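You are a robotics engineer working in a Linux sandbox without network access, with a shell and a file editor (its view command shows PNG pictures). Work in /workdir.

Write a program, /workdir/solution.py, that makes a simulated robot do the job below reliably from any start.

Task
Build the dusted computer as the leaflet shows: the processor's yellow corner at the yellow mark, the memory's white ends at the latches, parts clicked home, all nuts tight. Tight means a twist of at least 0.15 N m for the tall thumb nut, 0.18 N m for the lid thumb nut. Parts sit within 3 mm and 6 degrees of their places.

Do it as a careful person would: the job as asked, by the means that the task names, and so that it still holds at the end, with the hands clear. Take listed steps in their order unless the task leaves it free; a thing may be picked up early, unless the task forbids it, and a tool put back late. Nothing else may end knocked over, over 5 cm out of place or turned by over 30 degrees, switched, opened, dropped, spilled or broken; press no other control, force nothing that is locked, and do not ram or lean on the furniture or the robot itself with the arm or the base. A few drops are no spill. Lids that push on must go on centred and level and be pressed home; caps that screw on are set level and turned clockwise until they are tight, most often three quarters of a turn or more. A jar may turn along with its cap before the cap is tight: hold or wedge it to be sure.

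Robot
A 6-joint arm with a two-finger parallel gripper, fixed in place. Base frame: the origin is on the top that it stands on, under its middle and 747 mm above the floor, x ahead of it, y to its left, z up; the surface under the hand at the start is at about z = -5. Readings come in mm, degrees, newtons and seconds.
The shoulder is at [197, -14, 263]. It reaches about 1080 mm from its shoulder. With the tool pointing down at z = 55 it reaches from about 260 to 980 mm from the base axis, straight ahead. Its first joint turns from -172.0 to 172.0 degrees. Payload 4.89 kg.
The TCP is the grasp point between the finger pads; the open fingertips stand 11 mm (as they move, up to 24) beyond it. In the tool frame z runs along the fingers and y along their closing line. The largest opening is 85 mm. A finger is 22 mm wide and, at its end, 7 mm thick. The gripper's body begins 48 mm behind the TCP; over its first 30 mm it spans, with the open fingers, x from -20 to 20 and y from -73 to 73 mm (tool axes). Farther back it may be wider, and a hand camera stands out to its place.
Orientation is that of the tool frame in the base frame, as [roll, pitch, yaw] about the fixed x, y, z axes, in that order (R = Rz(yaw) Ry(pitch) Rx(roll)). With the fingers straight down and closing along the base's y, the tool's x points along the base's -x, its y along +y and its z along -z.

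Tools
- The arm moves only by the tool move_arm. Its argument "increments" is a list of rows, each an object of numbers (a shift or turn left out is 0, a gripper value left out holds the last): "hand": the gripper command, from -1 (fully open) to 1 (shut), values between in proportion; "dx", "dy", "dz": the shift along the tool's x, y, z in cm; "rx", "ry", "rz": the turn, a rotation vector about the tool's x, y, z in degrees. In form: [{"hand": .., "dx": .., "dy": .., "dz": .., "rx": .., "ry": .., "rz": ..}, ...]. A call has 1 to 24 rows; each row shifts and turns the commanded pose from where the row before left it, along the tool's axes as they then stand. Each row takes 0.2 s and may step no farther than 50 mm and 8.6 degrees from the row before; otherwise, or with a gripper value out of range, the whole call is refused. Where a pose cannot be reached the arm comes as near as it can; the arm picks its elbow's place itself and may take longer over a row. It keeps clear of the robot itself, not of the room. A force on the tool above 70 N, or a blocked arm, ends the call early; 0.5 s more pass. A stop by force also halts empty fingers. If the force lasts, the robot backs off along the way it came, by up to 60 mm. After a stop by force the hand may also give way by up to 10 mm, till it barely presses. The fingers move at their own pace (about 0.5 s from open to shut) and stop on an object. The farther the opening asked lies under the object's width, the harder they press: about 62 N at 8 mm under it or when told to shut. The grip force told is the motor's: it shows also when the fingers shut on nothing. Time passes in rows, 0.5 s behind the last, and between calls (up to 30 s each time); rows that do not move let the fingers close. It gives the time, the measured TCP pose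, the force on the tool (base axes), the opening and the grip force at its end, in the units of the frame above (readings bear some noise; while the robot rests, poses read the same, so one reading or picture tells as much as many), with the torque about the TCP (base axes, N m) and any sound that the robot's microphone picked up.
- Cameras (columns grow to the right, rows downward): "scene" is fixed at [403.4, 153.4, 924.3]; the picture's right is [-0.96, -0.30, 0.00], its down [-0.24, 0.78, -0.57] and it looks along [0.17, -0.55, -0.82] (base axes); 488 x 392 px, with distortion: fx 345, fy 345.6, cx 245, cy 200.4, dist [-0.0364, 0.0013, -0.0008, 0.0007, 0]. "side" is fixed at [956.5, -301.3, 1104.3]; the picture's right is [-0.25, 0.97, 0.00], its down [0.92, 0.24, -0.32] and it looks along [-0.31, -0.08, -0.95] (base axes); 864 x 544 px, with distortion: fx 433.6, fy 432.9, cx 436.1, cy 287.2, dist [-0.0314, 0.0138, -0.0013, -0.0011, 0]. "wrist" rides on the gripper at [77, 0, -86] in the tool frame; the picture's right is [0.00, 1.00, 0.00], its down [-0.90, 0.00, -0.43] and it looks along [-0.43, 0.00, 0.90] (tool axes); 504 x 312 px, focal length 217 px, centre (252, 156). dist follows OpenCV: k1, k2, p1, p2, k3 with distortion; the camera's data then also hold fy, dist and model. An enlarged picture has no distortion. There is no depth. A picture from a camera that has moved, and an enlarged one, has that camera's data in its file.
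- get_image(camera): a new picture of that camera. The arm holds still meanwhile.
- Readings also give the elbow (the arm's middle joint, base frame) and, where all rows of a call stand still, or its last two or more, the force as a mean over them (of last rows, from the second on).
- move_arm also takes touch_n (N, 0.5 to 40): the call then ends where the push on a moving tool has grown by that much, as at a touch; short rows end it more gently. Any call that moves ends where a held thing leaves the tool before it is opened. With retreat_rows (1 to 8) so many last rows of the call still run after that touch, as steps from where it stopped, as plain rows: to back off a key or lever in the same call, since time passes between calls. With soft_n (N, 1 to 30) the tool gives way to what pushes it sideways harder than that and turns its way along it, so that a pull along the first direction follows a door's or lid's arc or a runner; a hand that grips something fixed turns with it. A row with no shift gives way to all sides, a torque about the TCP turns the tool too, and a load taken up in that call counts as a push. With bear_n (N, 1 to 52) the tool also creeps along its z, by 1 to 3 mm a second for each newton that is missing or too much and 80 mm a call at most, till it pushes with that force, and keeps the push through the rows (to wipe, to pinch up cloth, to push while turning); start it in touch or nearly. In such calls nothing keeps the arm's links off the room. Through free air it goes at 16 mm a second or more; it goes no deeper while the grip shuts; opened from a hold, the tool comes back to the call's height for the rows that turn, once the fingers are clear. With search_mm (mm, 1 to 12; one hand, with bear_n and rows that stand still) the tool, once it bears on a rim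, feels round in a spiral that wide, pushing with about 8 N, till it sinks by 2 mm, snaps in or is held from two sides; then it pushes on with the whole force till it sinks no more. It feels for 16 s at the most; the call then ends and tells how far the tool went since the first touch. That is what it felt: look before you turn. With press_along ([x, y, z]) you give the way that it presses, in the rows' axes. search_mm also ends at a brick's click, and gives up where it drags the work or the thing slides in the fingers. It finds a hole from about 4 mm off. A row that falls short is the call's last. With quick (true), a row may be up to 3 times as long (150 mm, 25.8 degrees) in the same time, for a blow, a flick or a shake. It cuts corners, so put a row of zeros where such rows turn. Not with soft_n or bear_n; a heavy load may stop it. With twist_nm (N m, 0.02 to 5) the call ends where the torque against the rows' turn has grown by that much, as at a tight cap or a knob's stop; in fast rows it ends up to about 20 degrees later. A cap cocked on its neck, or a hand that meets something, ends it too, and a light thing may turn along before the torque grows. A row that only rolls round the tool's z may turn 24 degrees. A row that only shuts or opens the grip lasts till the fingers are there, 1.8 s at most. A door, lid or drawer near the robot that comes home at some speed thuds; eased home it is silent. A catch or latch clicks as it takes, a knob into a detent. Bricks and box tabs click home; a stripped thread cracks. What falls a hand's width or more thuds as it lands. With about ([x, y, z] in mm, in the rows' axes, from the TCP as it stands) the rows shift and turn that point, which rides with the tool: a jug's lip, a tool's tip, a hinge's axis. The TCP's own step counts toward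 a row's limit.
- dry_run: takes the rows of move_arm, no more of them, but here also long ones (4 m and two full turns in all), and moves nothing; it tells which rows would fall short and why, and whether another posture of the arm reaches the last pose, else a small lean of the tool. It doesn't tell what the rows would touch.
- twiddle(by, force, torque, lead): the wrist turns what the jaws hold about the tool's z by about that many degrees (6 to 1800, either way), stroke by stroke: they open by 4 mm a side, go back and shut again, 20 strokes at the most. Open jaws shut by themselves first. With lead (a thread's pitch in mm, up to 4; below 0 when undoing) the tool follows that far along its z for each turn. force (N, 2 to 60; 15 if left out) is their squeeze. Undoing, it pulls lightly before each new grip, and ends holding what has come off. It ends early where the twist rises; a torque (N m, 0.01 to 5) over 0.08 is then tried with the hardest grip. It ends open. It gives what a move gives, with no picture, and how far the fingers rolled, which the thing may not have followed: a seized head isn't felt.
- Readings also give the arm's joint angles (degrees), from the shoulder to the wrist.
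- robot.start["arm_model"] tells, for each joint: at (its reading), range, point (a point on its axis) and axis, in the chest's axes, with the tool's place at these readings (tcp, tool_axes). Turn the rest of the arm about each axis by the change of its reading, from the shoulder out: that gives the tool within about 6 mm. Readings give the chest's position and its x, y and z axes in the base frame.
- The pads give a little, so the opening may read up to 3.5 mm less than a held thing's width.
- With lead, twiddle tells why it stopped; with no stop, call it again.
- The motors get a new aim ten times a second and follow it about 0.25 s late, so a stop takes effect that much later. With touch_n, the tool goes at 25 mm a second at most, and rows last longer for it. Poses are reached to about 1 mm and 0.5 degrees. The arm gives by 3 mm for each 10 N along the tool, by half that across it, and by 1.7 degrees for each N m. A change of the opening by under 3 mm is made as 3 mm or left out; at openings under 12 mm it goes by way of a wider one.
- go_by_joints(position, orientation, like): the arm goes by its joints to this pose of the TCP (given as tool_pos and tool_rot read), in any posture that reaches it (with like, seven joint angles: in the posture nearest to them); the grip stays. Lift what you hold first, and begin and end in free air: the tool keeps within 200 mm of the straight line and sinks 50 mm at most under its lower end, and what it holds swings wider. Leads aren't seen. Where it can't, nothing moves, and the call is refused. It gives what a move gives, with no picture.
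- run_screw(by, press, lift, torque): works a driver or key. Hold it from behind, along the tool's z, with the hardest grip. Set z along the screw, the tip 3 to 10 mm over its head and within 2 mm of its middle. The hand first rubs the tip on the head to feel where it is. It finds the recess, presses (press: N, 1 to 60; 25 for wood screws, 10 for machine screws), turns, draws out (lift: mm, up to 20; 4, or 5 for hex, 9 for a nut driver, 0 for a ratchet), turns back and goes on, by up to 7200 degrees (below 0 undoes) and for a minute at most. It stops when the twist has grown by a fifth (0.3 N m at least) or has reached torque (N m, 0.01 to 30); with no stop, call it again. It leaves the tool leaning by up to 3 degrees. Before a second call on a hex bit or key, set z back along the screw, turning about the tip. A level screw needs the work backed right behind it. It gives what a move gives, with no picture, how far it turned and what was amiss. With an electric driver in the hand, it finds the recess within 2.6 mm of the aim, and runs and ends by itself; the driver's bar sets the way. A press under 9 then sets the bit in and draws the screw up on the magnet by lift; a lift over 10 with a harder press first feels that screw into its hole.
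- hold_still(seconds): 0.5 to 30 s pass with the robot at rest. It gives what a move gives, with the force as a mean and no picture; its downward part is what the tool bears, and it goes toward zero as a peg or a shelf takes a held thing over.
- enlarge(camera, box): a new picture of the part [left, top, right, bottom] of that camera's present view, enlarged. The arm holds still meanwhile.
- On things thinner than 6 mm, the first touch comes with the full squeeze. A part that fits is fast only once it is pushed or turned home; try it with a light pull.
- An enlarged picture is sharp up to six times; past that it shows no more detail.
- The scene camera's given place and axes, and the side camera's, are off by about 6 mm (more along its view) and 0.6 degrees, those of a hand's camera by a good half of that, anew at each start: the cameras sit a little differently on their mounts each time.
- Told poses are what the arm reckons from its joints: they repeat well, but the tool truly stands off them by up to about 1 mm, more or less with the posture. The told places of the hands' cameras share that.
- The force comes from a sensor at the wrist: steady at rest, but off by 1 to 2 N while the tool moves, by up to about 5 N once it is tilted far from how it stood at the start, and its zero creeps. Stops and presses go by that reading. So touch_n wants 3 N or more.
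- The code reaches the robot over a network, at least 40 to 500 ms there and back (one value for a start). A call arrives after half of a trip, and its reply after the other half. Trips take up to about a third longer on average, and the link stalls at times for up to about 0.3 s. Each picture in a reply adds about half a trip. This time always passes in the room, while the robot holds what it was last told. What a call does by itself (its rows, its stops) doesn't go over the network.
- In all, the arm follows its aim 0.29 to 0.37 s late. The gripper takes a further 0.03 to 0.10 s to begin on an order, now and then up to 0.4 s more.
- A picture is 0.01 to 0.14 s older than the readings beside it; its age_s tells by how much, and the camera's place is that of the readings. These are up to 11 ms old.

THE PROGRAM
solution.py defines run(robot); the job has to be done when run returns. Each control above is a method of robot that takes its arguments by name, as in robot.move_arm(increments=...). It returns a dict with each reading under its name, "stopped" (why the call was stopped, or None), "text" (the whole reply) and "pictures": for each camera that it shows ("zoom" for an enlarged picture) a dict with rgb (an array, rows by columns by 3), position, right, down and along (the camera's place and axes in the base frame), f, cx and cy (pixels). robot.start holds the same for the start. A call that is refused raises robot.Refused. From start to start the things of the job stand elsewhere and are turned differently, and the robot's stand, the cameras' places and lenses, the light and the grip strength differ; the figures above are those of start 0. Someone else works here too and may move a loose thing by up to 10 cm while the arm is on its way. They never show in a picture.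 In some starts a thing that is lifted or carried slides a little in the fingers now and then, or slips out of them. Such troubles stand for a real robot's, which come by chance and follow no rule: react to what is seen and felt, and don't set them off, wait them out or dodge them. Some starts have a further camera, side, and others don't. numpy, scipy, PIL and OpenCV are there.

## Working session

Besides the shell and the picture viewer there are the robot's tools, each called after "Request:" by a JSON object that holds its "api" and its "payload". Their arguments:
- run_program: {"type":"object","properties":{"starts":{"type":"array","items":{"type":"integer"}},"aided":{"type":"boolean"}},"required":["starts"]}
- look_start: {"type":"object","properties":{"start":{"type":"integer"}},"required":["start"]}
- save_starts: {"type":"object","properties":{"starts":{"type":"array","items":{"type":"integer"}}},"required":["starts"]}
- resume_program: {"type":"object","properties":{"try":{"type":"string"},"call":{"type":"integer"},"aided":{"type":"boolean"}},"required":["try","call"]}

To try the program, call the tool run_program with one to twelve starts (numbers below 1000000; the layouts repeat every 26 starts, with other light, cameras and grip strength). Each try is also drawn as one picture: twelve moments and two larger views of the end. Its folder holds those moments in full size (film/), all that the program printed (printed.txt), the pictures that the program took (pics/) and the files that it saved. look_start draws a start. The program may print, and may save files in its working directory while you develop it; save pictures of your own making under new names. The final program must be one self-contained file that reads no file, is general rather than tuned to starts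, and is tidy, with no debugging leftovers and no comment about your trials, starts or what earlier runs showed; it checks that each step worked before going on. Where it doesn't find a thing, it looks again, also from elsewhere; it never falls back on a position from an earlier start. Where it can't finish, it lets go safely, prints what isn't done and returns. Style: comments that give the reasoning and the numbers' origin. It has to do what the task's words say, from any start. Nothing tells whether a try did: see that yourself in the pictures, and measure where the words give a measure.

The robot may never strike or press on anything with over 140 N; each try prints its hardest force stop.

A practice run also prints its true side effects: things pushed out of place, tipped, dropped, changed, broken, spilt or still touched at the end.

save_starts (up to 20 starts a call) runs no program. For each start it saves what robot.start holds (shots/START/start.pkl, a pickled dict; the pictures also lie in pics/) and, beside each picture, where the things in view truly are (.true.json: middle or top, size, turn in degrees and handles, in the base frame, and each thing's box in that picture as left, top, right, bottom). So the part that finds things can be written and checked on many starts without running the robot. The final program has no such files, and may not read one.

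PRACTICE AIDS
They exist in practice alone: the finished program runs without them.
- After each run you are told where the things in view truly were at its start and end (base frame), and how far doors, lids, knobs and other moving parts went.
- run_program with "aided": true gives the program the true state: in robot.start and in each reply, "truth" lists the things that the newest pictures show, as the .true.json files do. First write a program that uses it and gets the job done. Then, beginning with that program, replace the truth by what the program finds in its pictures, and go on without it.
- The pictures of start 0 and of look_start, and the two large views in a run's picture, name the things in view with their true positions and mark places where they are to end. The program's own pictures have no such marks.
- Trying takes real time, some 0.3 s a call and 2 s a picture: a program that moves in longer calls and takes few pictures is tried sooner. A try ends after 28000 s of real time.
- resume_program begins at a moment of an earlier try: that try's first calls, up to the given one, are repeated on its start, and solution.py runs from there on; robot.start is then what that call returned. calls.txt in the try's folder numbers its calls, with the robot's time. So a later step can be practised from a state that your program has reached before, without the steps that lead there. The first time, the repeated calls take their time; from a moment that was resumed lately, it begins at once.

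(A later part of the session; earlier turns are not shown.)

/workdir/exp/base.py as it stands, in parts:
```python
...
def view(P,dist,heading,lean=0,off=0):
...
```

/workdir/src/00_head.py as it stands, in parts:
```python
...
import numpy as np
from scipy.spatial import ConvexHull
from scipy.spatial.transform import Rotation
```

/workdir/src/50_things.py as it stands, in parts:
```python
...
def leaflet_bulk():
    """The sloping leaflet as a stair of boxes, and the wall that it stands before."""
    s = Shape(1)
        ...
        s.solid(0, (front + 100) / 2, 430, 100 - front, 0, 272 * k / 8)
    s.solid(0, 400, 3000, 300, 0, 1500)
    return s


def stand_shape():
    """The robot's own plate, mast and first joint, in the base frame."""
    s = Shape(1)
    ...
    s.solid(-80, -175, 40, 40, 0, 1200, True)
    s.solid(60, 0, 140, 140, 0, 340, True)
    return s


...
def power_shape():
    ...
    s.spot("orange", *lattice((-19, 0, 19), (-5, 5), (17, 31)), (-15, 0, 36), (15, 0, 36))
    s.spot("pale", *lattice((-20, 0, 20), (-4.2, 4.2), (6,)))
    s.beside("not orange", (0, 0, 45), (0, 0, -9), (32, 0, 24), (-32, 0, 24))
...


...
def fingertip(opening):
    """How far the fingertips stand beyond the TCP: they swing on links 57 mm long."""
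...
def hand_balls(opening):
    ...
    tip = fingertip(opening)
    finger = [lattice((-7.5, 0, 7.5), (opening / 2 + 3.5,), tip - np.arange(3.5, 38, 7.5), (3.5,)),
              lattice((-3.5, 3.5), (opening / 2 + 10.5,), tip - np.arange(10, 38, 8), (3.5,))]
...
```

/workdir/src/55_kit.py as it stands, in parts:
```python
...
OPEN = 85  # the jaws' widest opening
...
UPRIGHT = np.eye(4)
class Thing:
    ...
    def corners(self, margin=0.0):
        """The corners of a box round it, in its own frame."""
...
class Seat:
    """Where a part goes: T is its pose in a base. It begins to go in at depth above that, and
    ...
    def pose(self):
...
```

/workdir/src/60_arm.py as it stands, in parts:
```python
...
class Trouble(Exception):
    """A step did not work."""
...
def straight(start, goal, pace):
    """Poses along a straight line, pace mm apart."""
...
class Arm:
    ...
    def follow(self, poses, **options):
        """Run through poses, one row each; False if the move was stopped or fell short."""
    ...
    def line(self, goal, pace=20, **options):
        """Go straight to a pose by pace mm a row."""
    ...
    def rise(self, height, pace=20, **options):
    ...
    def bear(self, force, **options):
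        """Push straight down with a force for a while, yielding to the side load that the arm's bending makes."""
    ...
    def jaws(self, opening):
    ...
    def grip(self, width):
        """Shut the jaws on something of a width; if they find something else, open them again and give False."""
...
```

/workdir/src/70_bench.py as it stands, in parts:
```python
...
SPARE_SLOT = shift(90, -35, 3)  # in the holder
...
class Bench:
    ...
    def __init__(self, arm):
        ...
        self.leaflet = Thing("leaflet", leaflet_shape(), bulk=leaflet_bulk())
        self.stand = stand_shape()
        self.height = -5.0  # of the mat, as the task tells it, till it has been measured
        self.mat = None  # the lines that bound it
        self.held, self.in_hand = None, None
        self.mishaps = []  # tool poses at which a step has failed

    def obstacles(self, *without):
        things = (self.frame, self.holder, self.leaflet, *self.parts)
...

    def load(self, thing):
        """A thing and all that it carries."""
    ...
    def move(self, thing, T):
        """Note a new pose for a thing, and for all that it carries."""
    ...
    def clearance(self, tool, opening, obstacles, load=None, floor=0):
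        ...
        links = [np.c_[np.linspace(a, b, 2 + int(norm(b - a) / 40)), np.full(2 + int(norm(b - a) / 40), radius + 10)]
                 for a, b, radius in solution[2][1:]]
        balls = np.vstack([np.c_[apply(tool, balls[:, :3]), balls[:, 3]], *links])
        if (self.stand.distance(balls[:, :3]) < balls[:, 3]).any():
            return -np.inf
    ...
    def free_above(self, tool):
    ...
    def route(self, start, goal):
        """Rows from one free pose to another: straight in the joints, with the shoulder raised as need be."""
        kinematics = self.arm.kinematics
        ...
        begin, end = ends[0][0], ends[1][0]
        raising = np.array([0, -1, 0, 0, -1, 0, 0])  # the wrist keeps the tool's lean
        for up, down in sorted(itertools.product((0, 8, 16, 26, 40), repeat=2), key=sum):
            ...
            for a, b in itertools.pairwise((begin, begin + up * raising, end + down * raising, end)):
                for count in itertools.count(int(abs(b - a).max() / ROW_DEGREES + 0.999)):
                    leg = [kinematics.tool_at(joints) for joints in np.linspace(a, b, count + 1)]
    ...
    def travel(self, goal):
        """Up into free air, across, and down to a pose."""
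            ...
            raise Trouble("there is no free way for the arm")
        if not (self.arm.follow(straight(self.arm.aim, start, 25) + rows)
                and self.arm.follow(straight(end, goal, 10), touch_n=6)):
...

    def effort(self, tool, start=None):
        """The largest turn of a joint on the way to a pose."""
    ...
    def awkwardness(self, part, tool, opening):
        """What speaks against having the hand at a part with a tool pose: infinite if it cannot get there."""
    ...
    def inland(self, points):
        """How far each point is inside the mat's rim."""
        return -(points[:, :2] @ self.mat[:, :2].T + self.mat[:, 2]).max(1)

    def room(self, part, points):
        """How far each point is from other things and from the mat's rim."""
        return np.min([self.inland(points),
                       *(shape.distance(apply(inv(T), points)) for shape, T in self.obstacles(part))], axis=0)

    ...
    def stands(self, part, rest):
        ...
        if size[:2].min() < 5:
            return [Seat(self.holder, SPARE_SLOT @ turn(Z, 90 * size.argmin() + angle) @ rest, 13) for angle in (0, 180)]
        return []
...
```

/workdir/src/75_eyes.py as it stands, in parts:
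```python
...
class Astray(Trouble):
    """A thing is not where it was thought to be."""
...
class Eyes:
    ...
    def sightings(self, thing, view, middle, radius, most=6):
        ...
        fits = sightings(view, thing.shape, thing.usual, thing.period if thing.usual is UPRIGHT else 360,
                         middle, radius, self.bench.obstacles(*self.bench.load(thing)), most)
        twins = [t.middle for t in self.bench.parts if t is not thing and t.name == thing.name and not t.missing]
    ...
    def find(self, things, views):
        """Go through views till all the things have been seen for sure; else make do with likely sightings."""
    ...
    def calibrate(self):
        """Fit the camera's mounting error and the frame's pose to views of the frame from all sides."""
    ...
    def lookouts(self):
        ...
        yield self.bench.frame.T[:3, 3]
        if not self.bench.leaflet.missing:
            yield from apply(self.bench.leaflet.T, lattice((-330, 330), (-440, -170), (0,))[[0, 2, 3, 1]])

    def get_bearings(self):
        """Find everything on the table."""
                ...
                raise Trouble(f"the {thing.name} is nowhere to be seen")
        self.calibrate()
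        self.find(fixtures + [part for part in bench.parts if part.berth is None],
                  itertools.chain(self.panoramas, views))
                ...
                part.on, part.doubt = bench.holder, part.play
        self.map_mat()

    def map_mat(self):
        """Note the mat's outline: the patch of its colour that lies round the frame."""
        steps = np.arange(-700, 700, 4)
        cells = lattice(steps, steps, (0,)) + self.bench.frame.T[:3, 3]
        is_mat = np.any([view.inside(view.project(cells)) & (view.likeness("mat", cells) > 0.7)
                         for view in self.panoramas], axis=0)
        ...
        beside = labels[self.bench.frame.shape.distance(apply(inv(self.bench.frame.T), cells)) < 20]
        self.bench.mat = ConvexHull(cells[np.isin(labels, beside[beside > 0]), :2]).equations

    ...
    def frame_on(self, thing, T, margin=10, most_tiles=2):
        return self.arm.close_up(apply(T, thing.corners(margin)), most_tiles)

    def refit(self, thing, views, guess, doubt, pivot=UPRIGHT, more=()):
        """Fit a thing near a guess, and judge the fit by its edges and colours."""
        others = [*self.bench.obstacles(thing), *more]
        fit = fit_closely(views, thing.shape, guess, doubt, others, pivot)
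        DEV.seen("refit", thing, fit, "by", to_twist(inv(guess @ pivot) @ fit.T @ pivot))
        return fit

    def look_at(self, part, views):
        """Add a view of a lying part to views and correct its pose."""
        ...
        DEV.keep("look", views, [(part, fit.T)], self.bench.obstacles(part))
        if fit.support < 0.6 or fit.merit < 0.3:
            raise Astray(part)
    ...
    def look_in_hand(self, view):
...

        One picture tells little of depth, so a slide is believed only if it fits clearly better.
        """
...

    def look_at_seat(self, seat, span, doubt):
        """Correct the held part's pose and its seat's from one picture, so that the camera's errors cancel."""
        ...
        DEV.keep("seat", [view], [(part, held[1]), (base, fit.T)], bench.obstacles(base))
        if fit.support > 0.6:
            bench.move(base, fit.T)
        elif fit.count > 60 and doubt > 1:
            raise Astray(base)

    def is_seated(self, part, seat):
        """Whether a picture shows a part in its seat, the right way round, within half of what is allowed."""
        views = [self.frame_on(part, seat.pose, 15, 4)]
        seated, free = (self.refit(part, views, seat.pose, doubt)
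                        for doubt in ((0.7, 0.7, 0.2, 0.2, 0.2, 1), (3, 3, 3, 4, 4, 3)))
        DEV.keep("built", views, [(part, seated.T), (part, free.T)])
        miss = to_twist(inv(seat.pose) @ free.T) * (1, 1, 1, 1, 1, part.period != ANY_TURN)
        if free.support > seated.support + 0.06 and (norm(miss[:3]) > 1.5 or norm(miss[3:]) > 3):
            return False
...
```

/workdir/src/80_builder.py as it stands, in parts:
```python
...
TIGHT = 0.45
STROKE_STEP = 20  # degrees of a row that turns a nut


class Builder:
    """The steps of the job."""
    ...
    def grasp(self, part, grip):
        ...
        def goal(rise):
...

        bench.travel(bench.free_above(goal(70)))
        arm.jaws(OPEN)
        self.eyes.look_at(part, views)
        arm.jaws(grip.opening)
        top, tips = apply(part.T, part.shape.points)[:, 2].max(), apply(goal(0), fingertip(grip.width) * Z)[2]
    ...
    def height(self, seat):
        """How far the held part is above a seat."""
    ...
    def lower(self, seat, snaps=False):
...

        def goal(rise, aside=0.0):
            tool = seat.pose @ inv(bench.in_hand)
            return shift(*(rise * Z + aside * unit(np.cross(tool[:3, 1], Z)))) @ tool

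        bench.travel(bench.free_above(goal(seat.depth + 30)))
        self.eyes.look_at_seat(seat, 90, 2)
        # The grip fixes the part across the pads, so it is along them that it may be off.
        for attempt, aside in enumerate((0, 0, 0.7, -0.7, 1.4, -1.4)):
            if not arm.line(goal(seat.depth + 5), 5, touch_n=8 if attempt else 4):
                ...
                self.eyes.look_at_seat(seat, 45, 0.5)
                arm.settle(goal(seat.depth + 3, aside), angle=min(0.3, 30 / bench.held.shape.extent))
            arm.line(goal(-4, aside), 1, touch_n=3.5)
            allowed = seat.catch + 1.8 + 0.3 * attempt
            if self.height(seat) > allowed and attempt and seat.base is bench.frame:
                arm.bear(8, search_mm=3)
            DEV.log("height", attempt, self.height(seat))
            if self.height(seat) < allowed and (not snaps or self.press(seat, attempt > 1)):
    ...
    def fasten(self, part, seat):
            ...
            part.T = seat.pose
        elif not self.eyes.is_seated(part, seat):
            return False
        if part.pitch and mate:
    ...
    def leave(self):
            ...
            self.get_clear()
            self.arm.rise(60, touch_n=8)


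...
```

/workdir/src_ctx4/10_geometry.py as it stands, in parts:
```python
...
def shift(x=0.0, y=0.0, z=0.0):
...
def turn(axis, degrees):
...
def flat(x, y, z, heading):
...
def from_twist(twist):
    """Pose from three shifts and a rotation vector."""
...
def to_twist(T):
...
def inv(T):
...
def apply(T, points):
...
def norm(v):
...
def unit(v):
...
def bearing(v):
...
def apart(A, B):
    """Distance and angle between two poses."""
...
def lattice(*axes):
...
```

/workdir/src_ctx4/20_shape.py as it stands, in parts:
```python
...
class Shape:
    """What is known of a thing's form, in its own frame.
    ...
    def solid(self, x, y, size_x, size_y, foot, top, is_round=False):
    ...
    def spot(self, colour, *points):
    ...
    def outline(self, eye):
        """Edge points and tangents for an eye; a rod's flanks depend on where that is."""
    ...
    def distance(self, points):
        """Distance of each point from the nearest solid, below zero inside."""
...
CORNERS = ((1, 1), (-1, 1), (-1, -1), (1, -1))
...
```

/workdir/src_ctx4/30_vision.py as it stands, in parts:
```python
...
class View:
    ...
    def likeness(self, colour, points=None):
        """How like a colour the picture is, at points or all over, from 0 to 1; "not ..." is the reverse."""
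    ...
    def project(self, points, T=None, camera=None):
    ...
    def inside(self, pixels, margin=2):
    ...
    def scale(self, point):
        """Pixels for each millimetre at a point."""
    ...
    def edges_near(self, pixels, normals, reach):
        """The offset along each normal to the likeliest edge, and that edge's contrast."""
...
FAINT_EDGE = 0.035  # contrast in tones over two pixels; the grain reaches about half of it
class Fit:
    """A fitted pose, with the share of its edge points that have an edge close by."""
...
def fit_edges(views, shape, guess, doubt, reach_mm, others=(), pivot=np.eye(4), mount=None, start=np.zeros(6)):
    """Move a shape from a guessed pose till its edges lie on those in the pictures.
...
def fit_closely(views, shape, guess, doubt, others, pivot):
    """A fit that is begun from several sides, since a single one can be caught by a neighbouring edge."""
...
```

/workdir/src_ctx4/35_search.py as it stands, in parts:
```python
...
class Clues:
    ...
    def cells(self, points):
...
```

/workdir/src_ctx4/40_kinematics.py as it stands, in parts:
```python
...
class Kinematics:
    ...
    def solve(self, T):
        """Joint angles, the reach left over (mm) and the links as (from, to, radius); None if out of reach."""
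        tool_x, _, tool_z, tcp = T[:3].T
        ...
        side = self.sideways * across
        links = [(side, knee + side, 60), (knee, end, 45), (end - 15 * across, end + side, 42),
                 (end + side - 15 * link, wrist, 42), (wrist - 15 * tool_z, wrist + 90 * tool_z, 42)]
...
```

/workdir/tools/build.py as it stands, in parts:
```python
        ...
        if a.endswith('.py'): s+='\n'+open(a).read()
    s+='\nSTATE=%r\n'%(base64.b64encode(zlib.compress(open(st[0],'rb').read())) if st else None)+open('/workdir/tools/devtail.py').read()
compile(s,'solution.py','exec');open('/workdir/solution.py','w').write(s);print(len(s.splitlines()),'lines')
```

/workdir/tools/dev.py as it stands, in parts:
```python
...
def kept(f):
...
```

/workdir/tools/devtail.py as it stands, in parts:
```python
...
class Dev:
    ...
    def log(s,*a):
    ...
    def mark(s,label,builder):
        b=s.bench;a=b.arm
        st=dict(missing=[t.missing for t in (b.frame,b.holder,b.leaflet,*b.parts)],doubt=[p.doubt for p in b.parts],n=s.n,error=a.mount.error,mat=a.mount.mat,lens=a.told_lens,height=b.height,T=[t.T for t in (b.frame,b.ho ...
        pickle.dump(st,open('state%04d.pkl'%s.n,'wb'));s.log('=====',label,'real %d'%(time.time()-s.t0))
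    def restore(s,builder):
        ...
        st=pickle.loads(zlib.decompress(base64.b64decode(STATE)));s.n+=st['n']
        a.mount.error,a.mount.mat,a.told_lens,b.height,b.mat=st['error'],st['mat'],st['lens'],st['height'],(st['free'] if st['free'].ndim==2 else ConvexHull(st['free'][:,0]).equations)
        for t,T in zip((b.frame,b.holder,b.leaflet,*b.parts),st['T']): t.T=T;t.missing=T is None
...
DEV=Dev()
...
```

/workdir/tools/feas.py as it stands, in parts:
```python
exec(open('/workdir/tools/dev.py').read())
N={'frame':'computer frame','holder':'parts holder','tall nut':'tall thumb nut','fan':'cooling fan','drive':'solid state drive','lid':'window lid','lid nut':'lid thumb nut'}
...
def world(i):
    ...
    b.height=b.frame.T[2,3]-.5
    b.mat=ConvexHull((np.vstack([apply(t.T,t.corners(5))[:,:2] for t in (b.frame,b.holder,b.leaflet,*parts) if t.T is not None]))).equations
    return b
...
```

```bash
cd /workdir && cat > tools/slides.py <<'EOF'
import re,glob,sys
for f in sorted(glob.glob(f'/workdir/runs/{sys.argv[1]}*/log.txt')):
    L=[l for l in open(f) if ' refit ' in l];G={}
    for l in L:
        m=re.match(r'(\d+) refit (.*?) <.*sup ([\d.]+) (\d+) .*?(err \[.*?\])? by (\[.*\])',l);G.setdefault((m[1],m[2]),[]).append((float(m[3]),m[5],m[6]))
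    for k,v in G.items():
        if len(v)==3 and max(v)[0]>v[0][0]+.06 and not('start6' in f and k[1]=='drive'):
            b=v[2] if v[2][0]>v[1][0]+.06 else v[1];print(f.split('start')[1][:-8],*k,v[0][0],v[0][1],'->',*b)
EOF
python3 tools/slides.py 027
```

```text
1 359 heat sink 0.86 err [-0.33 -0.35 -0.28] -> 0.93 err [-0.34 -0.38 -0.36] [-0.06 -0.01 0.05 -0.00 -0.13 0.01]
1 549 tall nut 0.87 err [-0.11 -0.08 0.31] -> 0.98 err [-0.13 -0.08 1.17] [-0.04 -0.15 -0.73 -0.00 0.74 -0.02]
1 960 memory stick 0.77 err [0.41 -0.04 -1.49] -> 0.96 err [0.41 -0.11 -0.44] [0.44 -0.04 -1.04 -0.00 -0.17 0.13]
1 1078 power module 0.7 err [0.13 -0.09 -1.62] -> 0.89 err [-0.09 -0.14 -0.85] [-0.57 -0.15 -0.40 0.00 -0.68 -0.07]
1 1396 lid 0.72 err [-1.15 0.29 -0.53] -> 0.83 err [-0.99 -0.11 -0.54] [0.01 -0.27 -0.26 0.01 0.20 -0.02]
1 1438 lid nut 0.31 err [-0.29 0.79 -4.75] -> 0.99 err [-0.68 -0.27 -0.71] [-0.86 -0.20 -4.04 -0.00 0.37 0.00]
17 713 memory stick 0.74 err [-0.10 0.33 0.65] -> 0.92 err [-0.10 1.49 -0.41] [-1.01 -0.38 1.06 -0.00 -0.30 0.21]
17 848 power module 0.69 err [-0.34 0.53 0.13] -> 0.97 err [0.61 1.88 -0.35] [-1.04 -0.76 1.46 -0.00 3.14 0.64]
17 874 power module 0.86 err [-0.61 0.95 0.15] -> 0.93 err [-1.09 0.16 -0.86] [-0.99 -0.99 1.02 -0.00 0.45 0.14]
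3 412 tall nut 0.8 err [-0.02 0.67 -0.40] -> 0.93 err [-0.11 1.46 -0.58] [-0.71 -0.60 0.56 0.00 -0.65 -0.13]
3 762 memory stick 0.75 err [-0.07 0.34 -2.24] -> 0.97 err [-0.10 -0.21 -1.13] [0.32 -0.31 -1.11 -0.00 0.87 0.00]
3 1037 lid 0.71 err [0.98 0.78 -0.78] -> 0.85 err [0.47 0.07 -0.51] [0.18 -0.28 -0.48 0.00 -0.01 0.17]
3 1043 lid 0.7 err [0.34 0.39 -0.43] -> 0.83 err [0.56 0.32 -0.56] [-0.28 -0.02 0.23 0.01 -0.02 0.00]
6 180 processor 0.76 err [0.99 -0.48 1.26] -> 0.9 err [1.00 -0.82 0.45] [0.07 0.59 0.79 -0.00 -0.46 -0.32]
6 704 memory stick 0.76 err [0.25 -1.09 0.72] -> 0.93 err [0.08 -1.29 2.39] [0.21 0.25 -1.68 0.00 -1.04 -0.15]
6 712 memory stick 0.86 err [0.93 -1.09 2.74] -> 0.93 err [0.83 -0.93 4.10] [0.23 0.05 -1.36 0.00 -0.33 -0.11]
6 724 memory stick 0.78 err [0.67 -0.21 3.43] -> 0.91 err [0.73 -0.34 2.31] [-0.18 0.13 1.12 0.00 0.31 -0.09]
6 884 power module 0.75 err [0.00 -1.05 -0.21] -> 0.82 err [-2.29 -1.20 4.89] [2.64 -0.20 -4.61 0.00 1.30 -0.15]
6 1470 lid nut 0.85 err [0.54 -0.27 0.04] -> 0.95 err [0.51 -0.01 0.28] [-0.12 0.56 -0.22 -0.00 2.93 0.00]
```

```bash
cd /workdir && cat > tools/inhand.py <<'EOF'
exec(open('/workdir/tools/dev.py').read())
import re,os
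def P(s): v=list(map(float,s.replace('|',' ').split()));return pose(Rotation.from_euler('xyz',v[3:],degrees=True).as_matrix(),v[:3])
def held_cases(pat='027'):
    for f in sorted(glob.glob(f'/workdir/runs/{pat}*/log.txt')):
        fresh=False
        for l in open(f):
            if ' way ' in l: fresh=True
            m=re.match(r'(\d+) refit (.*?) <(.*)> sup ([\d.]+)',l)
            if m and fresh:
                g=f[:-7]+'v%04d_seat.pkl'%int(m[1])
                if os.path.exists(g):
                    fresh=False
                    if float(m[4])<.5: continue
                    V,items,others=kept(g);hs,tool=V[0].blinds[0];op=2*(-hs.solids[0][0][1]-3.6)
                    T=P(m[3]);yield g.split('start')[1][:-9],m[2],V[0],items[0][0],T,inv(T)@tool@shift(z=fingertip(op)-5),others
#CUT
import collections
R=collections.defaultdict(list)
for tag,name,v,s,T,pads,others in held_cases():
    o=[]
    for g in (.5,1,2.2):
        b=max(np.percentile(v.rgb,90),30)
        v.tones=cv2.GaussianBlur(((v.rgb/b)**g).astype(np.float32),(0,0),.7)*(1 if g<2 else 2)
        f=fit_edges([v],s,T,(3,.3,3,.02,3,.2),.8,others,pads);o.append(np.r_[to_twist(inv(T@pads)@f.T@pads)[[0,2,4]],f.support])
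    R[name].append(o)
for n,o in R.items():
    o=np.array(o);print(n,len(o))
    for k in range(3): print('   ',o[:,k].mean(0),o[:,k].std(0)[:3])
EOF
python3 tools/inhand.py
```

```text
processor 4
    [-0.2   0.35 -0.29  0.91] [0.21 0.3  0.14]
    [-0.32  0.54 -0.47  0.88] [0.22 0.34 0.15]
    [-0.38  0.57 -0.36  0.85] [0.26 0.45 0.33]
heat sink 6
    [ 0.04 -0.03  0.15  0.79] [0.27 0.4  0.27]
    [-0.08  0.13  0.05  0.81] [0.24 0.38 0.27]
    [-0.17  0.27 -0.06  0.82] [0.26 0.4  0.29]
tall nut 16
    [ 0.13 -0.22 -0.03  0.91] [0.34 0.5  0.52]
    [ 0.28 -0.41  0.13  0.91] [0.33 0.48 0.42]
    [ 0.41 -0.59  0.06  0.91] [0.31 0.44 0.29]
fan 4
    [-0.15  0.14 -0.04  0.8 ] [0.14 0.21 0.17]
    [-0.13  0.11 -0.05  0.79] [0.14 0.21 0.15]
    [-0.11  0.12 -0.2   0.73] [0.16 0.22 0.17]
memory stick 9
    [-0.01 -0.24 -0.08  0.91] [0.24 0.94 0.39]
    [-0.02 -0.12 -0.07  0.9 ] [0.24 0.82 0.4 ]
    [-0.04  0.1  -0.02  0.93] [0.22 0.93 0.6 ]
network card 4
    [-0.25  0.33  0.12  0.96] [0.31 0.54 0.47]
    [-0.    0.05  0.36  0.98] [0.14 0.33 0.11]
    [0.03 0.07 0.25 0.94] [0.17 0.28 0.2 ]
power module 11
    [-0.36  0.44  0.    0.88] [0.26 0.3  0.63]
    [-0.29  0.35  0.07  0.9 ] [0.25 0.27 0.5 ]
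    [-0.18  0.19  0.09  0.92] [0.42 0.51 0.44]
drive 5
    [-0.08  0.22  0.08  0.93] [0.05 0.27 0.09]
    [-0.09  0.23  0.07  0.94] [0.06 0.27 0.09]
    [-0.11  0.25  0.05  0.94] [0.06 0.27 0.1 ]
lid 4
    [ 0.11 -0.05 -0.    0.79] [0.14 0.16 0.1 ]
    [ 0.12 -0.05  0.01  0.79] [0.15 0.17 0.11]
    [ 0.15 -0.06  0.02  0.77] [0.18 0.19 0.12]
lid nut 11
    [ 0.12 -0.13  0.43  0.94] [0.44 0.59 0.95]
    [ 0.19 -0.23  0.51  0.94] [0.42 0.55 0.9 ]
    [ 0.23 -0.27  0.64  0.93] [0.41 0.54 0.83]
```

```bash
cd /workdir && cat > /tmp/l.py <<'EOF'
exec(open('/workdir/tools/inhand.py').read().split('#CUT')[0])
import collections
def crosswise(view, shape, T, others):
    points, pixels, normals = view.outline(shape, T, others)
    level = abs(normals[:, 1]) > 0.7
    if not level.any(): return 0
    reach = max(2.0, 0.5 * view.scale(apply(T, points.mean(0))))
    return np.mean(view.edges_near(pixels[level], normals[level], reach)[1] > FAINT_EDGE)
rng=np.random.default_rng(1);out=[]
for n,(tag,name,v,s,T,pads,others) in enumerate(held_cases()):
    if n%2!=int(sys.argv[1]): continue
    for k in range(4):
        a=rng.uniform(0,6.28);r=rng.uniform(1.5,6)*(k>0);d=np.array([r*np.cos(a),0,r*np.sin(a),0,rng.normal(0,3)*(k>2),0])
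        G=T@pads@from_twist(d)@inv(pads);pv=pads@inv(from_twist(d))
        F=[fit_closely([v],s,G,db,others,pv) for db in ((0.4, 0.3, 0.03, 0.02, 0.03, 0.2), (3, 0.3, 3, 0.02, 0.5, 0.2), (5, 0.3, 5, 0.02, 5, 0.2))]
        E=[]
        for f in F:
            e=(T@pads)[:3,:3].T@(f.T-T)[:3,3];E.append((e[0],e[2],to_twist(inv(T@pads)@f.T@pads)[4],f.support,crosswise(v,s,f.T,others)))
        out.append((tag,name,k,np.array(E)))
pickle.dump(out,open('/tmp/ih%s.pkl'%sys.argv[1],'wb'))
EOF
export OMP_NUM_THREADS=1 OPENBLAS_NUM_THREADS=1; time (python3 /tmp/l.py 0 & python3 /tmp/l.py 1; wait)
cat > /tmp/m.py <<'EOF'
import pickle,numpy as np,collections
np.set_printoptions(suppress=True,precision=2,linewidth=170)
O=[x for i in (0,1) for x in pickle.load(open('/tmp/ih%d.pkl'%i,'rb'))]
def ok(e): return abs(e[0])<1.1 and abs(e[1])<1.8 and abs(e[2])<1.6
def rule(gs,gc):
    def f(E):
        b=E[0]
        for e in E[1:]:
            if e[3]>max(.5,b[3]+gs) and e[4]>b[4]+gc: b=e
        return b
    return f
for gs,gc in ((.06,-1),(.12,-1),(.2,-1),(0,.1),(0,.2),(0,.3),(0,.4),(.1,.1),(.1,.2),(.15,.1)):
    C=collections.Counter();B=[]
    for tag,name,k,E in O:
        good=ok(rule(gs,gc)(E));C[(k>0)+(k>2),good]+=1
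        if not good and k==0: B.append(tag+name)
    print(gs,gc,[(C[k,False],C[k,True]) for k in range(3)],B)
print(collections.Counter(name for tag,name,k,E in O if k and not any(map(ok,E))),collections.Counter(name for tag,name,k,E in O if k))
for tag,name,k,E in O:
    if k==0 and E[:,3].max()>E[0,3]+.06: print(tag,name,*E[:,3:],E[E[:,3].argmax(),:3])
EOF
python3 /tmp/m.py
```

```text
0.06 -1 [(3, 71), (20, 128), (21, 53)] ['6/v1101drive', '17/v0713memory stick', '6/v1470lid nut']
0.12 -1 [(1, 73), (21, 127), (24, 50)] ['17/v0713memory stick']
0.2 -1 [(1, 73), (26, 122), (37, 37)] ['17/v0848power module']
0 0.1 [(1, 73), (23, 125), (27, 47)] ['17/v0713memory stick']
0 0.2 [(1, 73), (33, 115), (32, 42)] ['17/v0713memory stick']
0 0.3 [(1, 73), (43, 105), (40, 34)] ['17/v0713memory stick']
0 0.4 [(0, 74), (52, 96), (44, 30)] []
0.1 0.1 [(1, 73), (25, 123), (28, 46)] ['17/v0713memory stick']
0.1 0.2 [(1, 73), (34, 114), (32, 42)] ['17/v0713memory stick']
0.15 0.1 [(1, 73), (24, 124), (33, 41)] ['17/v0713memory stick']
Counter({'memory stick': 11, 'lid nut': 6, 'lid': 5, 'power module': 3, 'network card': 3, 'drive': 2, 'tall nut': 2, 'heat sink': 1}) Counter({'tall nut': 48, 'power module': 33, 'lid nut': 33, 'memory stick': 27, 'heat sink': 18, 'drive': 15, 'processor': 12, 'fan': 12, 'network card': 12, 'lid': 12})
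1/v0549 tall nut [0.87 0.97] [0.97 0.95] [0.97 0.97] [ 0.69 -0.63  0.34]
1/v1078 power module [0.72 0.78] [0.88 0.91] [0.85 0.97] [ 0.59 -0.57 -0.68]
17/v0760 memory stick [0.87 1.  ] [0.98 1.  ] [0.98 1.  ] [-0.15  0.61 -0.13]
17/v0848 power module [0.71 0.98] [0.9  0.98] [0.95 0.98] [-0.25  0.82  2.88]
3/v0762 memory stick [0.77 0.78] [0.95 1.  ] [0.97 1.  ] [ 0.81 -1.06  0.82]
6/v0658 memory stick [0.75 0.88] [0.89 1.  ] [0.89 1.  ] [-0.35  1.21 -0.12]
6/v0884 power module [0.77 0.98] [0.88 0.97] [0.88 0.97] [-0.88  0.79 -0.68]
6/v1101 drive [0.78 0.94] [0.84 0.94] [0.86 0.65] [ 0.41 -2.47 -0.01]
1/v0960 memory stick [0.77 0.52] [0.98 1.  ] [0.98 1.  ] [ 0.01 -1.09 -0.15]
1/v1051 power module [0.85 0.97] [0.93 0.97] [0.94 0.97] [-0.19  0.33 -0.74]
1/v1396 lid [0.72 1.  ] [0.86 0.98] [0.84 0.98] [-0.28 -0.12  0.21]
17/v0713 memory stick [0.77 0.59] [0.97 0.95] [0.97 0.95] [-1.17  0.95 -0.27]
17/v0804 network card [0.9 0.7] [0.95 1.  ] [0.97 1.  ] [0.16 0.47 0.39]
3/v0340 heat sink [0.7  0.81] [0.78 0.83] [0.78 0.84] [ 0.18  0.08 -0.1 ]
3/v0412 tall nut [0.78 0.97] [0.95 0.98] [0.96 0.98] [-1.02  1.24 -0.78]
3/v1037 lid [0.73 0.95] [0.81 0.95] [0.81 0.95] [ 0.16 -0.3   0.08]
6/v0180 processor [0.78 0.98] [0.9  0.97] [0.91 0.98] [-0.54  0.77 -0.51]
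6/v0704 memory stick [0.8  0.75] [0.95 0.96] [0.95 0.96] [-0.41 -1.74 -1.01]
6/v1470 lid nut [0.89 0.97] [0.87 0.98] [0.96 1.  ] [ 0.63 -0.27  2.86]
real	2m15.674s
user	4m0.868s
sys	0m1.260s
```

```bash
cd /workdir && cat > /tmp/l.py <<'EOF'
__name__='x';exec(open('/workdir/tools/feas.py').read())
for r in sorted(glob.glob('runs/02[57]_start*')):
    i=int(r.split('start')[1]);V=[kept(f)[0][0] for f in sorted(glob.glob(r+'/v*survey*'))][1:5]
    if not V: continue
    b=world(i);steps=np.arange(-700,700,4);cells=lattice(steps,steps,(0,))+b.frame.T[:3,3]
    is_mat = np.any([view.inside(view.project(cells)) & (view.likeness("mat", cells) > 0.7) for view in V], axis=0)
    grid = cv2.erode(is_mat.reshape(len(steps), -1).astype(np.uint8), np.ones((3, 3)))
    labels = cv2.connectedComponents(grid)[1].ravel()
    beside = labels[b.frame.shape.distance(apply(inv(b.frame.T), cells)) < 20]
    c,s,a=cv2.minAreaRect(np.float32(cells[np.isin(labels, beside[beside > 0]), :2]));T=flat(*c,0,a+90*(s[0]<s[1]))
    print(r[5:],np.round(sorted(s)),'%.1f'%bearing(T[:3,0]),'frame',apply(inv(T),b.frame.T[:3,3])[:2].round(),'base',apply(inv(T),(0,0,0))[:2].round())
EOF
python3 /tmp/l.py; python3 -c "
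import pickle,glob
for f in sorted(glob.glob('/workdir/shots/*/start.pkl')):
    i=int(f.split('/')[3])
    if i%26 in(8,24): s=pickle.load(open(f,'rb'));print(i,s['tool_pos'],s['joint angles'],s['elbow'])"
```

```text
025_start11 [619. 956.] 131.8 frame [  7. -89.] base [746.  62.]
025_start17 [612. 953.] 174.1 frame [  3. -66.] base [ 738. -161.]
025_start20 [514. 949.] 5.4 frame [-16.  55.] base [-727.  198.]
025_start3 [610. 949.] 173.0 frame [  0. -78.] base [ 739. -333.]
025_start8 [608. 960.] 90.0 frame [-44. -56.] base [-406.  205.]
027_start1 [625. 967.] 3.9 frame [-11. 107.] base [-756.  344.]
027_start17 [613. 953.] 174.1 frame [  3. -66.] base [ 738. -161.]
027_start24 [618. 957.] 93.3 frame [ -12. -115.] base [495. 215.]
027_start3 [610. 949.] 173.0 frame [  0. -78.] base [ 739. -333.]
027_start6 [617. 960.] 4.8 frame [ 2. 41.] base [-748.  294.]
027_start8 [588. 956.] 90.0 frame [-42. -46.] base [-404.  215.]
24 [72.8, -434.7, 265.8] [-106.3, -4.8, 0.0, 121.9, 117.1, 89.9, -106.1] [76.9, 32.0, 686.9]
8 [623.1, 83.4, 253.2] [-5.2, 14.3, 0.0, 102.9, 117.3, 90.0, -5.2] [165.0, -2.9, 675.3]
```

```bash
cd /workdir && cat > /tmp/e.py <<'EOF'
exec(open('/workdir/tools/ed.py').read())
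sub('40','''        links = [(side, knee + side, 60), (knee''','''        links = [(knee + side, knee + side, 75), (knee''',
'"""Joint angles, the reach left over (mm) and the links as (from, to, radius); None if out of reach."""','"""Joint angles, the reach left over and the links from the elbow on as (from, to, radius), or None."""')
sub('50','"""The sloping leaflet as a stair of boxes, and the wall that it stands before."""','"""The sloping leaflet as a stair of boxes."""',
'''    s.solid(0, 400, 3000, 300, 0, 1500)
    return s
''','''    return s


def wall_shape():
    """The wall behind the table, from the middle of the mat's front rim."""
    s = Shape(1)
    s.solid(0, 675 + 200, 4000, 400, -100, 2000)
    return s
''','''"""The robot's own plate, mast and first joint, in the base frame."""''','''"""The robot's own plate, mast and first joint, and the unseen room behind them, in the base frame."""''',
'''    s.solid(60, 0, 140, 140, 0, 340, True)
''','''    s.solid(60, 0, 140, 140, 0, 340, True)
    s.solid(-140 - 200, 0, 400, 800, -100, 2000)
''',
'''    s.spot("pale", *lattice((-20, 0, 20), (-4.2, 4.2), (6,)))''','''    s.spot("grey", *lattice((-20, 0, 20), (-4.2, 4.2), (6,)))''',
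'''    finger = [lattice((-7.5, 0, 7.5)''','''    finger = [lattice((-11, 11), opening / 2 + np.array([0, 7]), tip - np.array([0, 10, 20]), (0,)),  # its edges
              lattice((-7.5, 0, 7.5)''')
sub('70','''        self.stand = stand_shape()
''','''        self.walls = [(stand_shape(), UPRIGHT)]  # these have their margins built in
''',
'''        self.mat = None  # the lines that bound it
''','''        self.mat = None  # its pose and half its size
''',
('''    def obstacles(self''','    def load('),'''    def standing(self, without):
        things = (self.frame, self.holder, self.leaflet, *self.parts)
        return [t for t in things if not t.missing and t is not self.held and t not in without]

    def obstacles(self, *without):
        """The shapes and poses of what is in the arm's way."""
        return [(t.bulk, t.T) for t in self.standing(without)]

    def screens(self, *without):
        """The same for what is in the camera's way, which the lid's pane is not."""
        return [(t.shape if t.shape.solids else t.bulk, t.T) for t in self.standing(without)]

''',
'for a, b, radius in solution[2][1:]]','for a, b, radius in solution[2]]',
'''        if (self.stand.distance(balls[:, :3]) < balls[:, 3]).any():''','''        if any((wall.distance(apply(inv(T), balls[:, :3])) < balls[:, 3]).any() for wall, T in self.walls):''',
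'straight in the joints, with the shoulder raised as need be','straight in the joints, with the arm raised as need be',
('''        raising = np.array''','''                for count in'''),'''        # The wrist makes up for the shoulder and the elbow, so that the tool keeps its lean.
        raisings = [-np.array([0, shoulder, 0, elbow, shoulder + elbow, 0, 0])
                    for shoulder, elbow in ((0, 0), (8, 0), (0, 14), (16, 0), (26, 0), (0, 30), (40, 0))]
        for up, down in sorted(itertools.product(raisings, repeat=2), key=lambda pair: -np.sum(pair)):
            rows = []
            for a, b in itertools.pairwise((begin, begin + up, end + down, end)):
''',
('''        if not (self.arm.follow(straight(self.arm.aim''','    def effort'),'''        rows = [self.arm.aim, *straight(self.arm.aim, start, 25), *rows]
        if not (self.arm.follow(rows[1:]) and self.arm.follow(straight(end, goal, 10), touch_n=6)):
            reached = np.argmin([sum(apart(self.arm.tool, T)) for T in rows])
            self.arm.line(rows[max(reached - 1, 0)])
            raise Trouble("the arm was stopped on its way")

''',
'''        return -(points[:, :2] @ self.mat[:, :2].T + self.mat[:, 2]).max(1)''','''        T, half = self.mat
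        return (half - abs(apply(inv(T), points)[:, :2])).min(1)''',
'''        return np.min([self.inland(points),
                       *(shape.distance(apply(inv(T), points)) for shape, T in self.obstacles(part))], axis=0)''',
'''        gaps = [shape.distance(apply(inv(T), points)) for shape, T in self.obstacles(part) + self.walls]
        return np.min([self.inland(points), *gaps], axis=0)''',
'''            return [Seat(self.holder, SPARE_SLOT @ turn(Z, 90 * size.argmin() + angle) @ rest, 13) for angle in (0, 180)]''',
'''            slot = SPARE_SLOT @ turn(Z, 90 * size.argmin())
            return [Seat(self.holder, slot @ turn(Z, angle) @ rest, 13) for angle in (0, 180)]''')
p='/workdir/src/75_eyes.py';s=open(p).read().replace('.obstacles(','.screens(');open(p,'w').write(s)
sub('75',
('''        if not self.bench.leaflet.missing:
            yield from''','    def get_bearings'),'''        if self.bench.mat is None:
            self.map_mat()
        T, half = self.bench.mat
        yield from sorted((apply(T, (*(0.6 * half * corner), 0)) for corner in CORNERS), key=norm)

''',
'''        self.calibrate()
        self.find(''','''        self.map_mat()
        mat, half = bench.mat
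        if apply(inv(mat), bench.leaflet.T[:3, 3])[1] < 0:
            mat = mat @ turn(Z, 180)
        bench.walls.append((wall_shape(), mat @ shift(y=-half[1])))
        self.calibrate()
        self.find(''',
'''        self.bench.mat = ConvexHull(cells[np.isin(labels, beside[beside > 0]), :2]).equations''',
'''        middle, size, heading = cv2.minAreaRect(np.float32(cells[np.isin(labels, beside[beside > 0]), :2]))
        self.bench.mat = flat(*middle, self.bench.height, heading + 90 * (size[0] < size[1])), -np.sort(-np.array(size)) / 2''',
'''        if fit.support < 0.6 or fit.merit < 0.3:''','''        if fit.support < (0.6 if fit.merit > 0.3 else 0.8):''',
('''        One picture tells little of depth''','    def look_at_seat'),'''        One picture tells little of depth, so a slide is believed only if it explains more of the
        edges that run across the picture, since those are the ones that it would move.
        """
        bench, part = self.bench, self.bench.held
        guess, pads = self.arm.tool @ bench.in_hand, inv(bench.in_hand) @ shift(z=fingertip(self.arm.opening) - 5)

        def crosswise(fit):
            _, pixels, normals = view.outline(part.shape, fit.T, bench.screens())
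            contrast = view.edges_near(pixels, normals, max(2.0, 0.5 * view.scale(self.arm.tool[:3, 3])))[1]
            return np.mean([0, *(contrast[abs(normals[:, 1]) > 0.7] > FAINT_EDGE)])

        kept, *slid = (self.refit(part, [view], guess, (along, 0.3, deep, 0.02, swivel, 0.2), pads)
                       for along, deep, swivel in ((0.4, 0.03, 0.03), (3, 3, 0.5), (5, 5, 5)))
        best = kept if kept.support > 0.5 else Fit(guess, 0.5, 0)
        for fit in slid:
            if fit.support > best.support and crosswise(fit) > crosswise(best) + 0.1:
                best = fit
        DEV.log("in hand", [kept, *slid, best].index(best))
        bench.in_hand = inv(self.arm.tool) @ best.T

''',
'''        if fit.support > 0.6:
            bench.move(base, fit.T)
        elif fit.count > 60 and doubt > 1:
            raise Astray(base)''','''        if fit.count > 80:  # else too little of it shows
            if fit.support > 0.6:
                bench.move(base, fit.T)
            elif doubt > 1:
                raise Astray(base)''',
'''    def is_seated(self, part, seat):
        """Whether a picture shows a part in its seat, the right way round, within half of what is allowed."""''',
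'''    def is_seated(self, part, seat, short=0.2):
        """Whether a picture shows a part in its seat, the right way round, within half of what is allowed.

        short is how far above its seat it may still be.
        """''','((0.7, 0.7, 0.2, 0.2, 0.2, 1),','((0.7, 0.7, short, 0.2, 0.2, 1),',
'''(norm(miss[:3]) > 1.5 or''','''(norm(miss[:3]) > 1.3 + short or''')
sub('75','''self.bench.mat = flat(*middle, self.bench.height, heading + 90 * (size[0] < size[1])), -np.sort(-np.array(size)) / 2''','''lengthwise = flat(*middle, self.bench.height, heading + 90 * (size[0] < size[1]))
        self.bench.mat = lengthwise, np.array([max(size), min(size)]) / 2''')
sub('00','from scipy.spatial import ConvexHull\n','')
sub('80',
'''        bench.travel(bench.free_above(goal(70)))
        arm.jaws(OPEN)
        self.eyes.look_at(part, views)
''','''        planned = bench.awkwardness(part, goal(0), grip.opening)
        bench.travel(bench.free_above(goal(70)))
        arm.jaws(OPEN)
        self.eyes.look_at(part, views)
        if bench.awkwardness(part, goal(0), grip.opening) > planned + 60:
            raise Trouble("there is less room beside it than there seemed to be")
''',
'''        def goal(rise, aside=0.0):
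            tool = seat.pose @ inv(bench.in_hand)
            return shift(*(rise * Z + aside * unit(np.cross(tool[:3, 1], Z)))) @ tool
''','''        def goal(rise, along=0.0, across=0.0):
            tool = seat.pose @ inv(bench.in_hand)
            return shift(*(rise * Z + along * unit(np.cross(tool[:3, 1], Z)) + across * tool[:3, 1])) @ tool
''',
'''        # The grip fixes the part across the pads, so it is along them that it may be off.
        for attempt, aside in enumerate((0, 0, 0.7, -0.7, 1.4, -1.4)):''','''        for attempt, aside in enumerate(ASIDES):''',
'goal(seat.depth + 3, aside)','goal(seat.depth + 3, *aside)','goal(-4, aside)','goal(-4, *aside)',
'''            allowed = seat.catch + 1.8 + 0.3 * attempt
            if self.height(seat) > allowed and attempt and seat.base is bench.frame:
                arm.bear(8, search_mm=3)
''','''            allowed = 6 if seat.base is None else seat.catch + min(1.8 + 0.3 * attempt, 3)
''',
'''STROKE_STEP = 20  # degrees of a row that turns a nut
''','''STROKE_STEP = 20  # degrees of a row that turns a nut
# Where a part is tried, along and across the pads. The grip fixes it across them, so it is mostly off along them.
ASIDES = ((0, 0), (0, 0), (0.8, 0), (-0.8, 0), (0, 0.6), (0, -0.6), (1.6, 0), (-1.6, 0), (2.4, 0), (-2.4, 0))
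''',
'''self.eyes.is_seated(part, seat):
            return False''','''self.eyes.is_seated(part, seat, 2 if part.pitch and not mate else 0.2):
            return False''',
'''            self.arm.rise(60, touch_n=8)
''','''            self.bench.travel(self.bench.free_above(shift(z=60) @ self.arm.aim))
''')
sub('/workdir/tools/devtail.py',"(st['free'] if st['free'].ndim==2 else ConvexHull(st['free'][:,0]).equations)","st['free'];b.walls.append((wall_shape(),st['wall']))","st=dict(missing","st=dict(wall=b.walls[-1][1],missing")
sub('/workdir/tools/feas.py',('    b.mat=ConvexHull','    return b'),'''    c,s,h=cv2.minAreaRect(np.float32(np.vstack([apply(t.T,t.corners(5))[:,:2] for t in (b.frame,b.holder,b.leaflet,*parts) if t.T is not None])));b.mat=flat(*c,0,h),np.array(s)/2
''')
EOF
python3 /tmp/e.py && python3 tools/build.py && export OMP_NUM_THREADS=1 OPENBLAS_NUM_THREADS=1 && (python3 tools/feas.py 0 1 2 3 4 5 6 7 8 9 10 11 12 > /tmp/a.txt 2>&1 & python3 tools/feas.py 13 14 15 16 17 18 19 20 21 22 23 24 25 > /tmp/b.txt 2>&1; wait; cat /tmp/a.txt /tmp/b.txt | sed 's/memory [78].//' | awk 'NF>2')
```

```text
2328 lines
0 5s ; lid 62
1 6s ; power 1(0:0>0) 91(16:35>55) 9; lid 146
2 7s heat 24(4:20>20) 4; ; lid 116
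3 9s heat 11(0:15>15) 1; ; power 0(0:0>0) 97(12:25>65) 9; lid 2(0:5>5) 2
4 6s ; lid 63; lid 5(0:10>10) 4
6 7s ; power 73(16:40>40) 89(17:45>45) 10; lid 1(0:5>5) 5
7 6s heat 124(40:45>45) 3; ; lid 70
9 6s ; lid 4(0:10>10) 3
10 6s ; lid 8(0:15>15) 5
11 7s heat 22(0:20>20) 3; 
12 6s ; lid 1(0:5>5) 4
13 8s heat 9(0:15>15) 3; ; power 1(0:0>0) 94(16:35>55) 9
14 5s heat 87; ; lid 73
15 7s heat 39(4:30>30) 1
17 8s heat 50(4:30>30) 4; lid 43(0:35>35) 2; lid 1(0:5>5) 4
18 6s lid 2(0:5>5) 2
25 8s fan 125(52:40>40) 3; ; lid 5(0:10>10) 4
```

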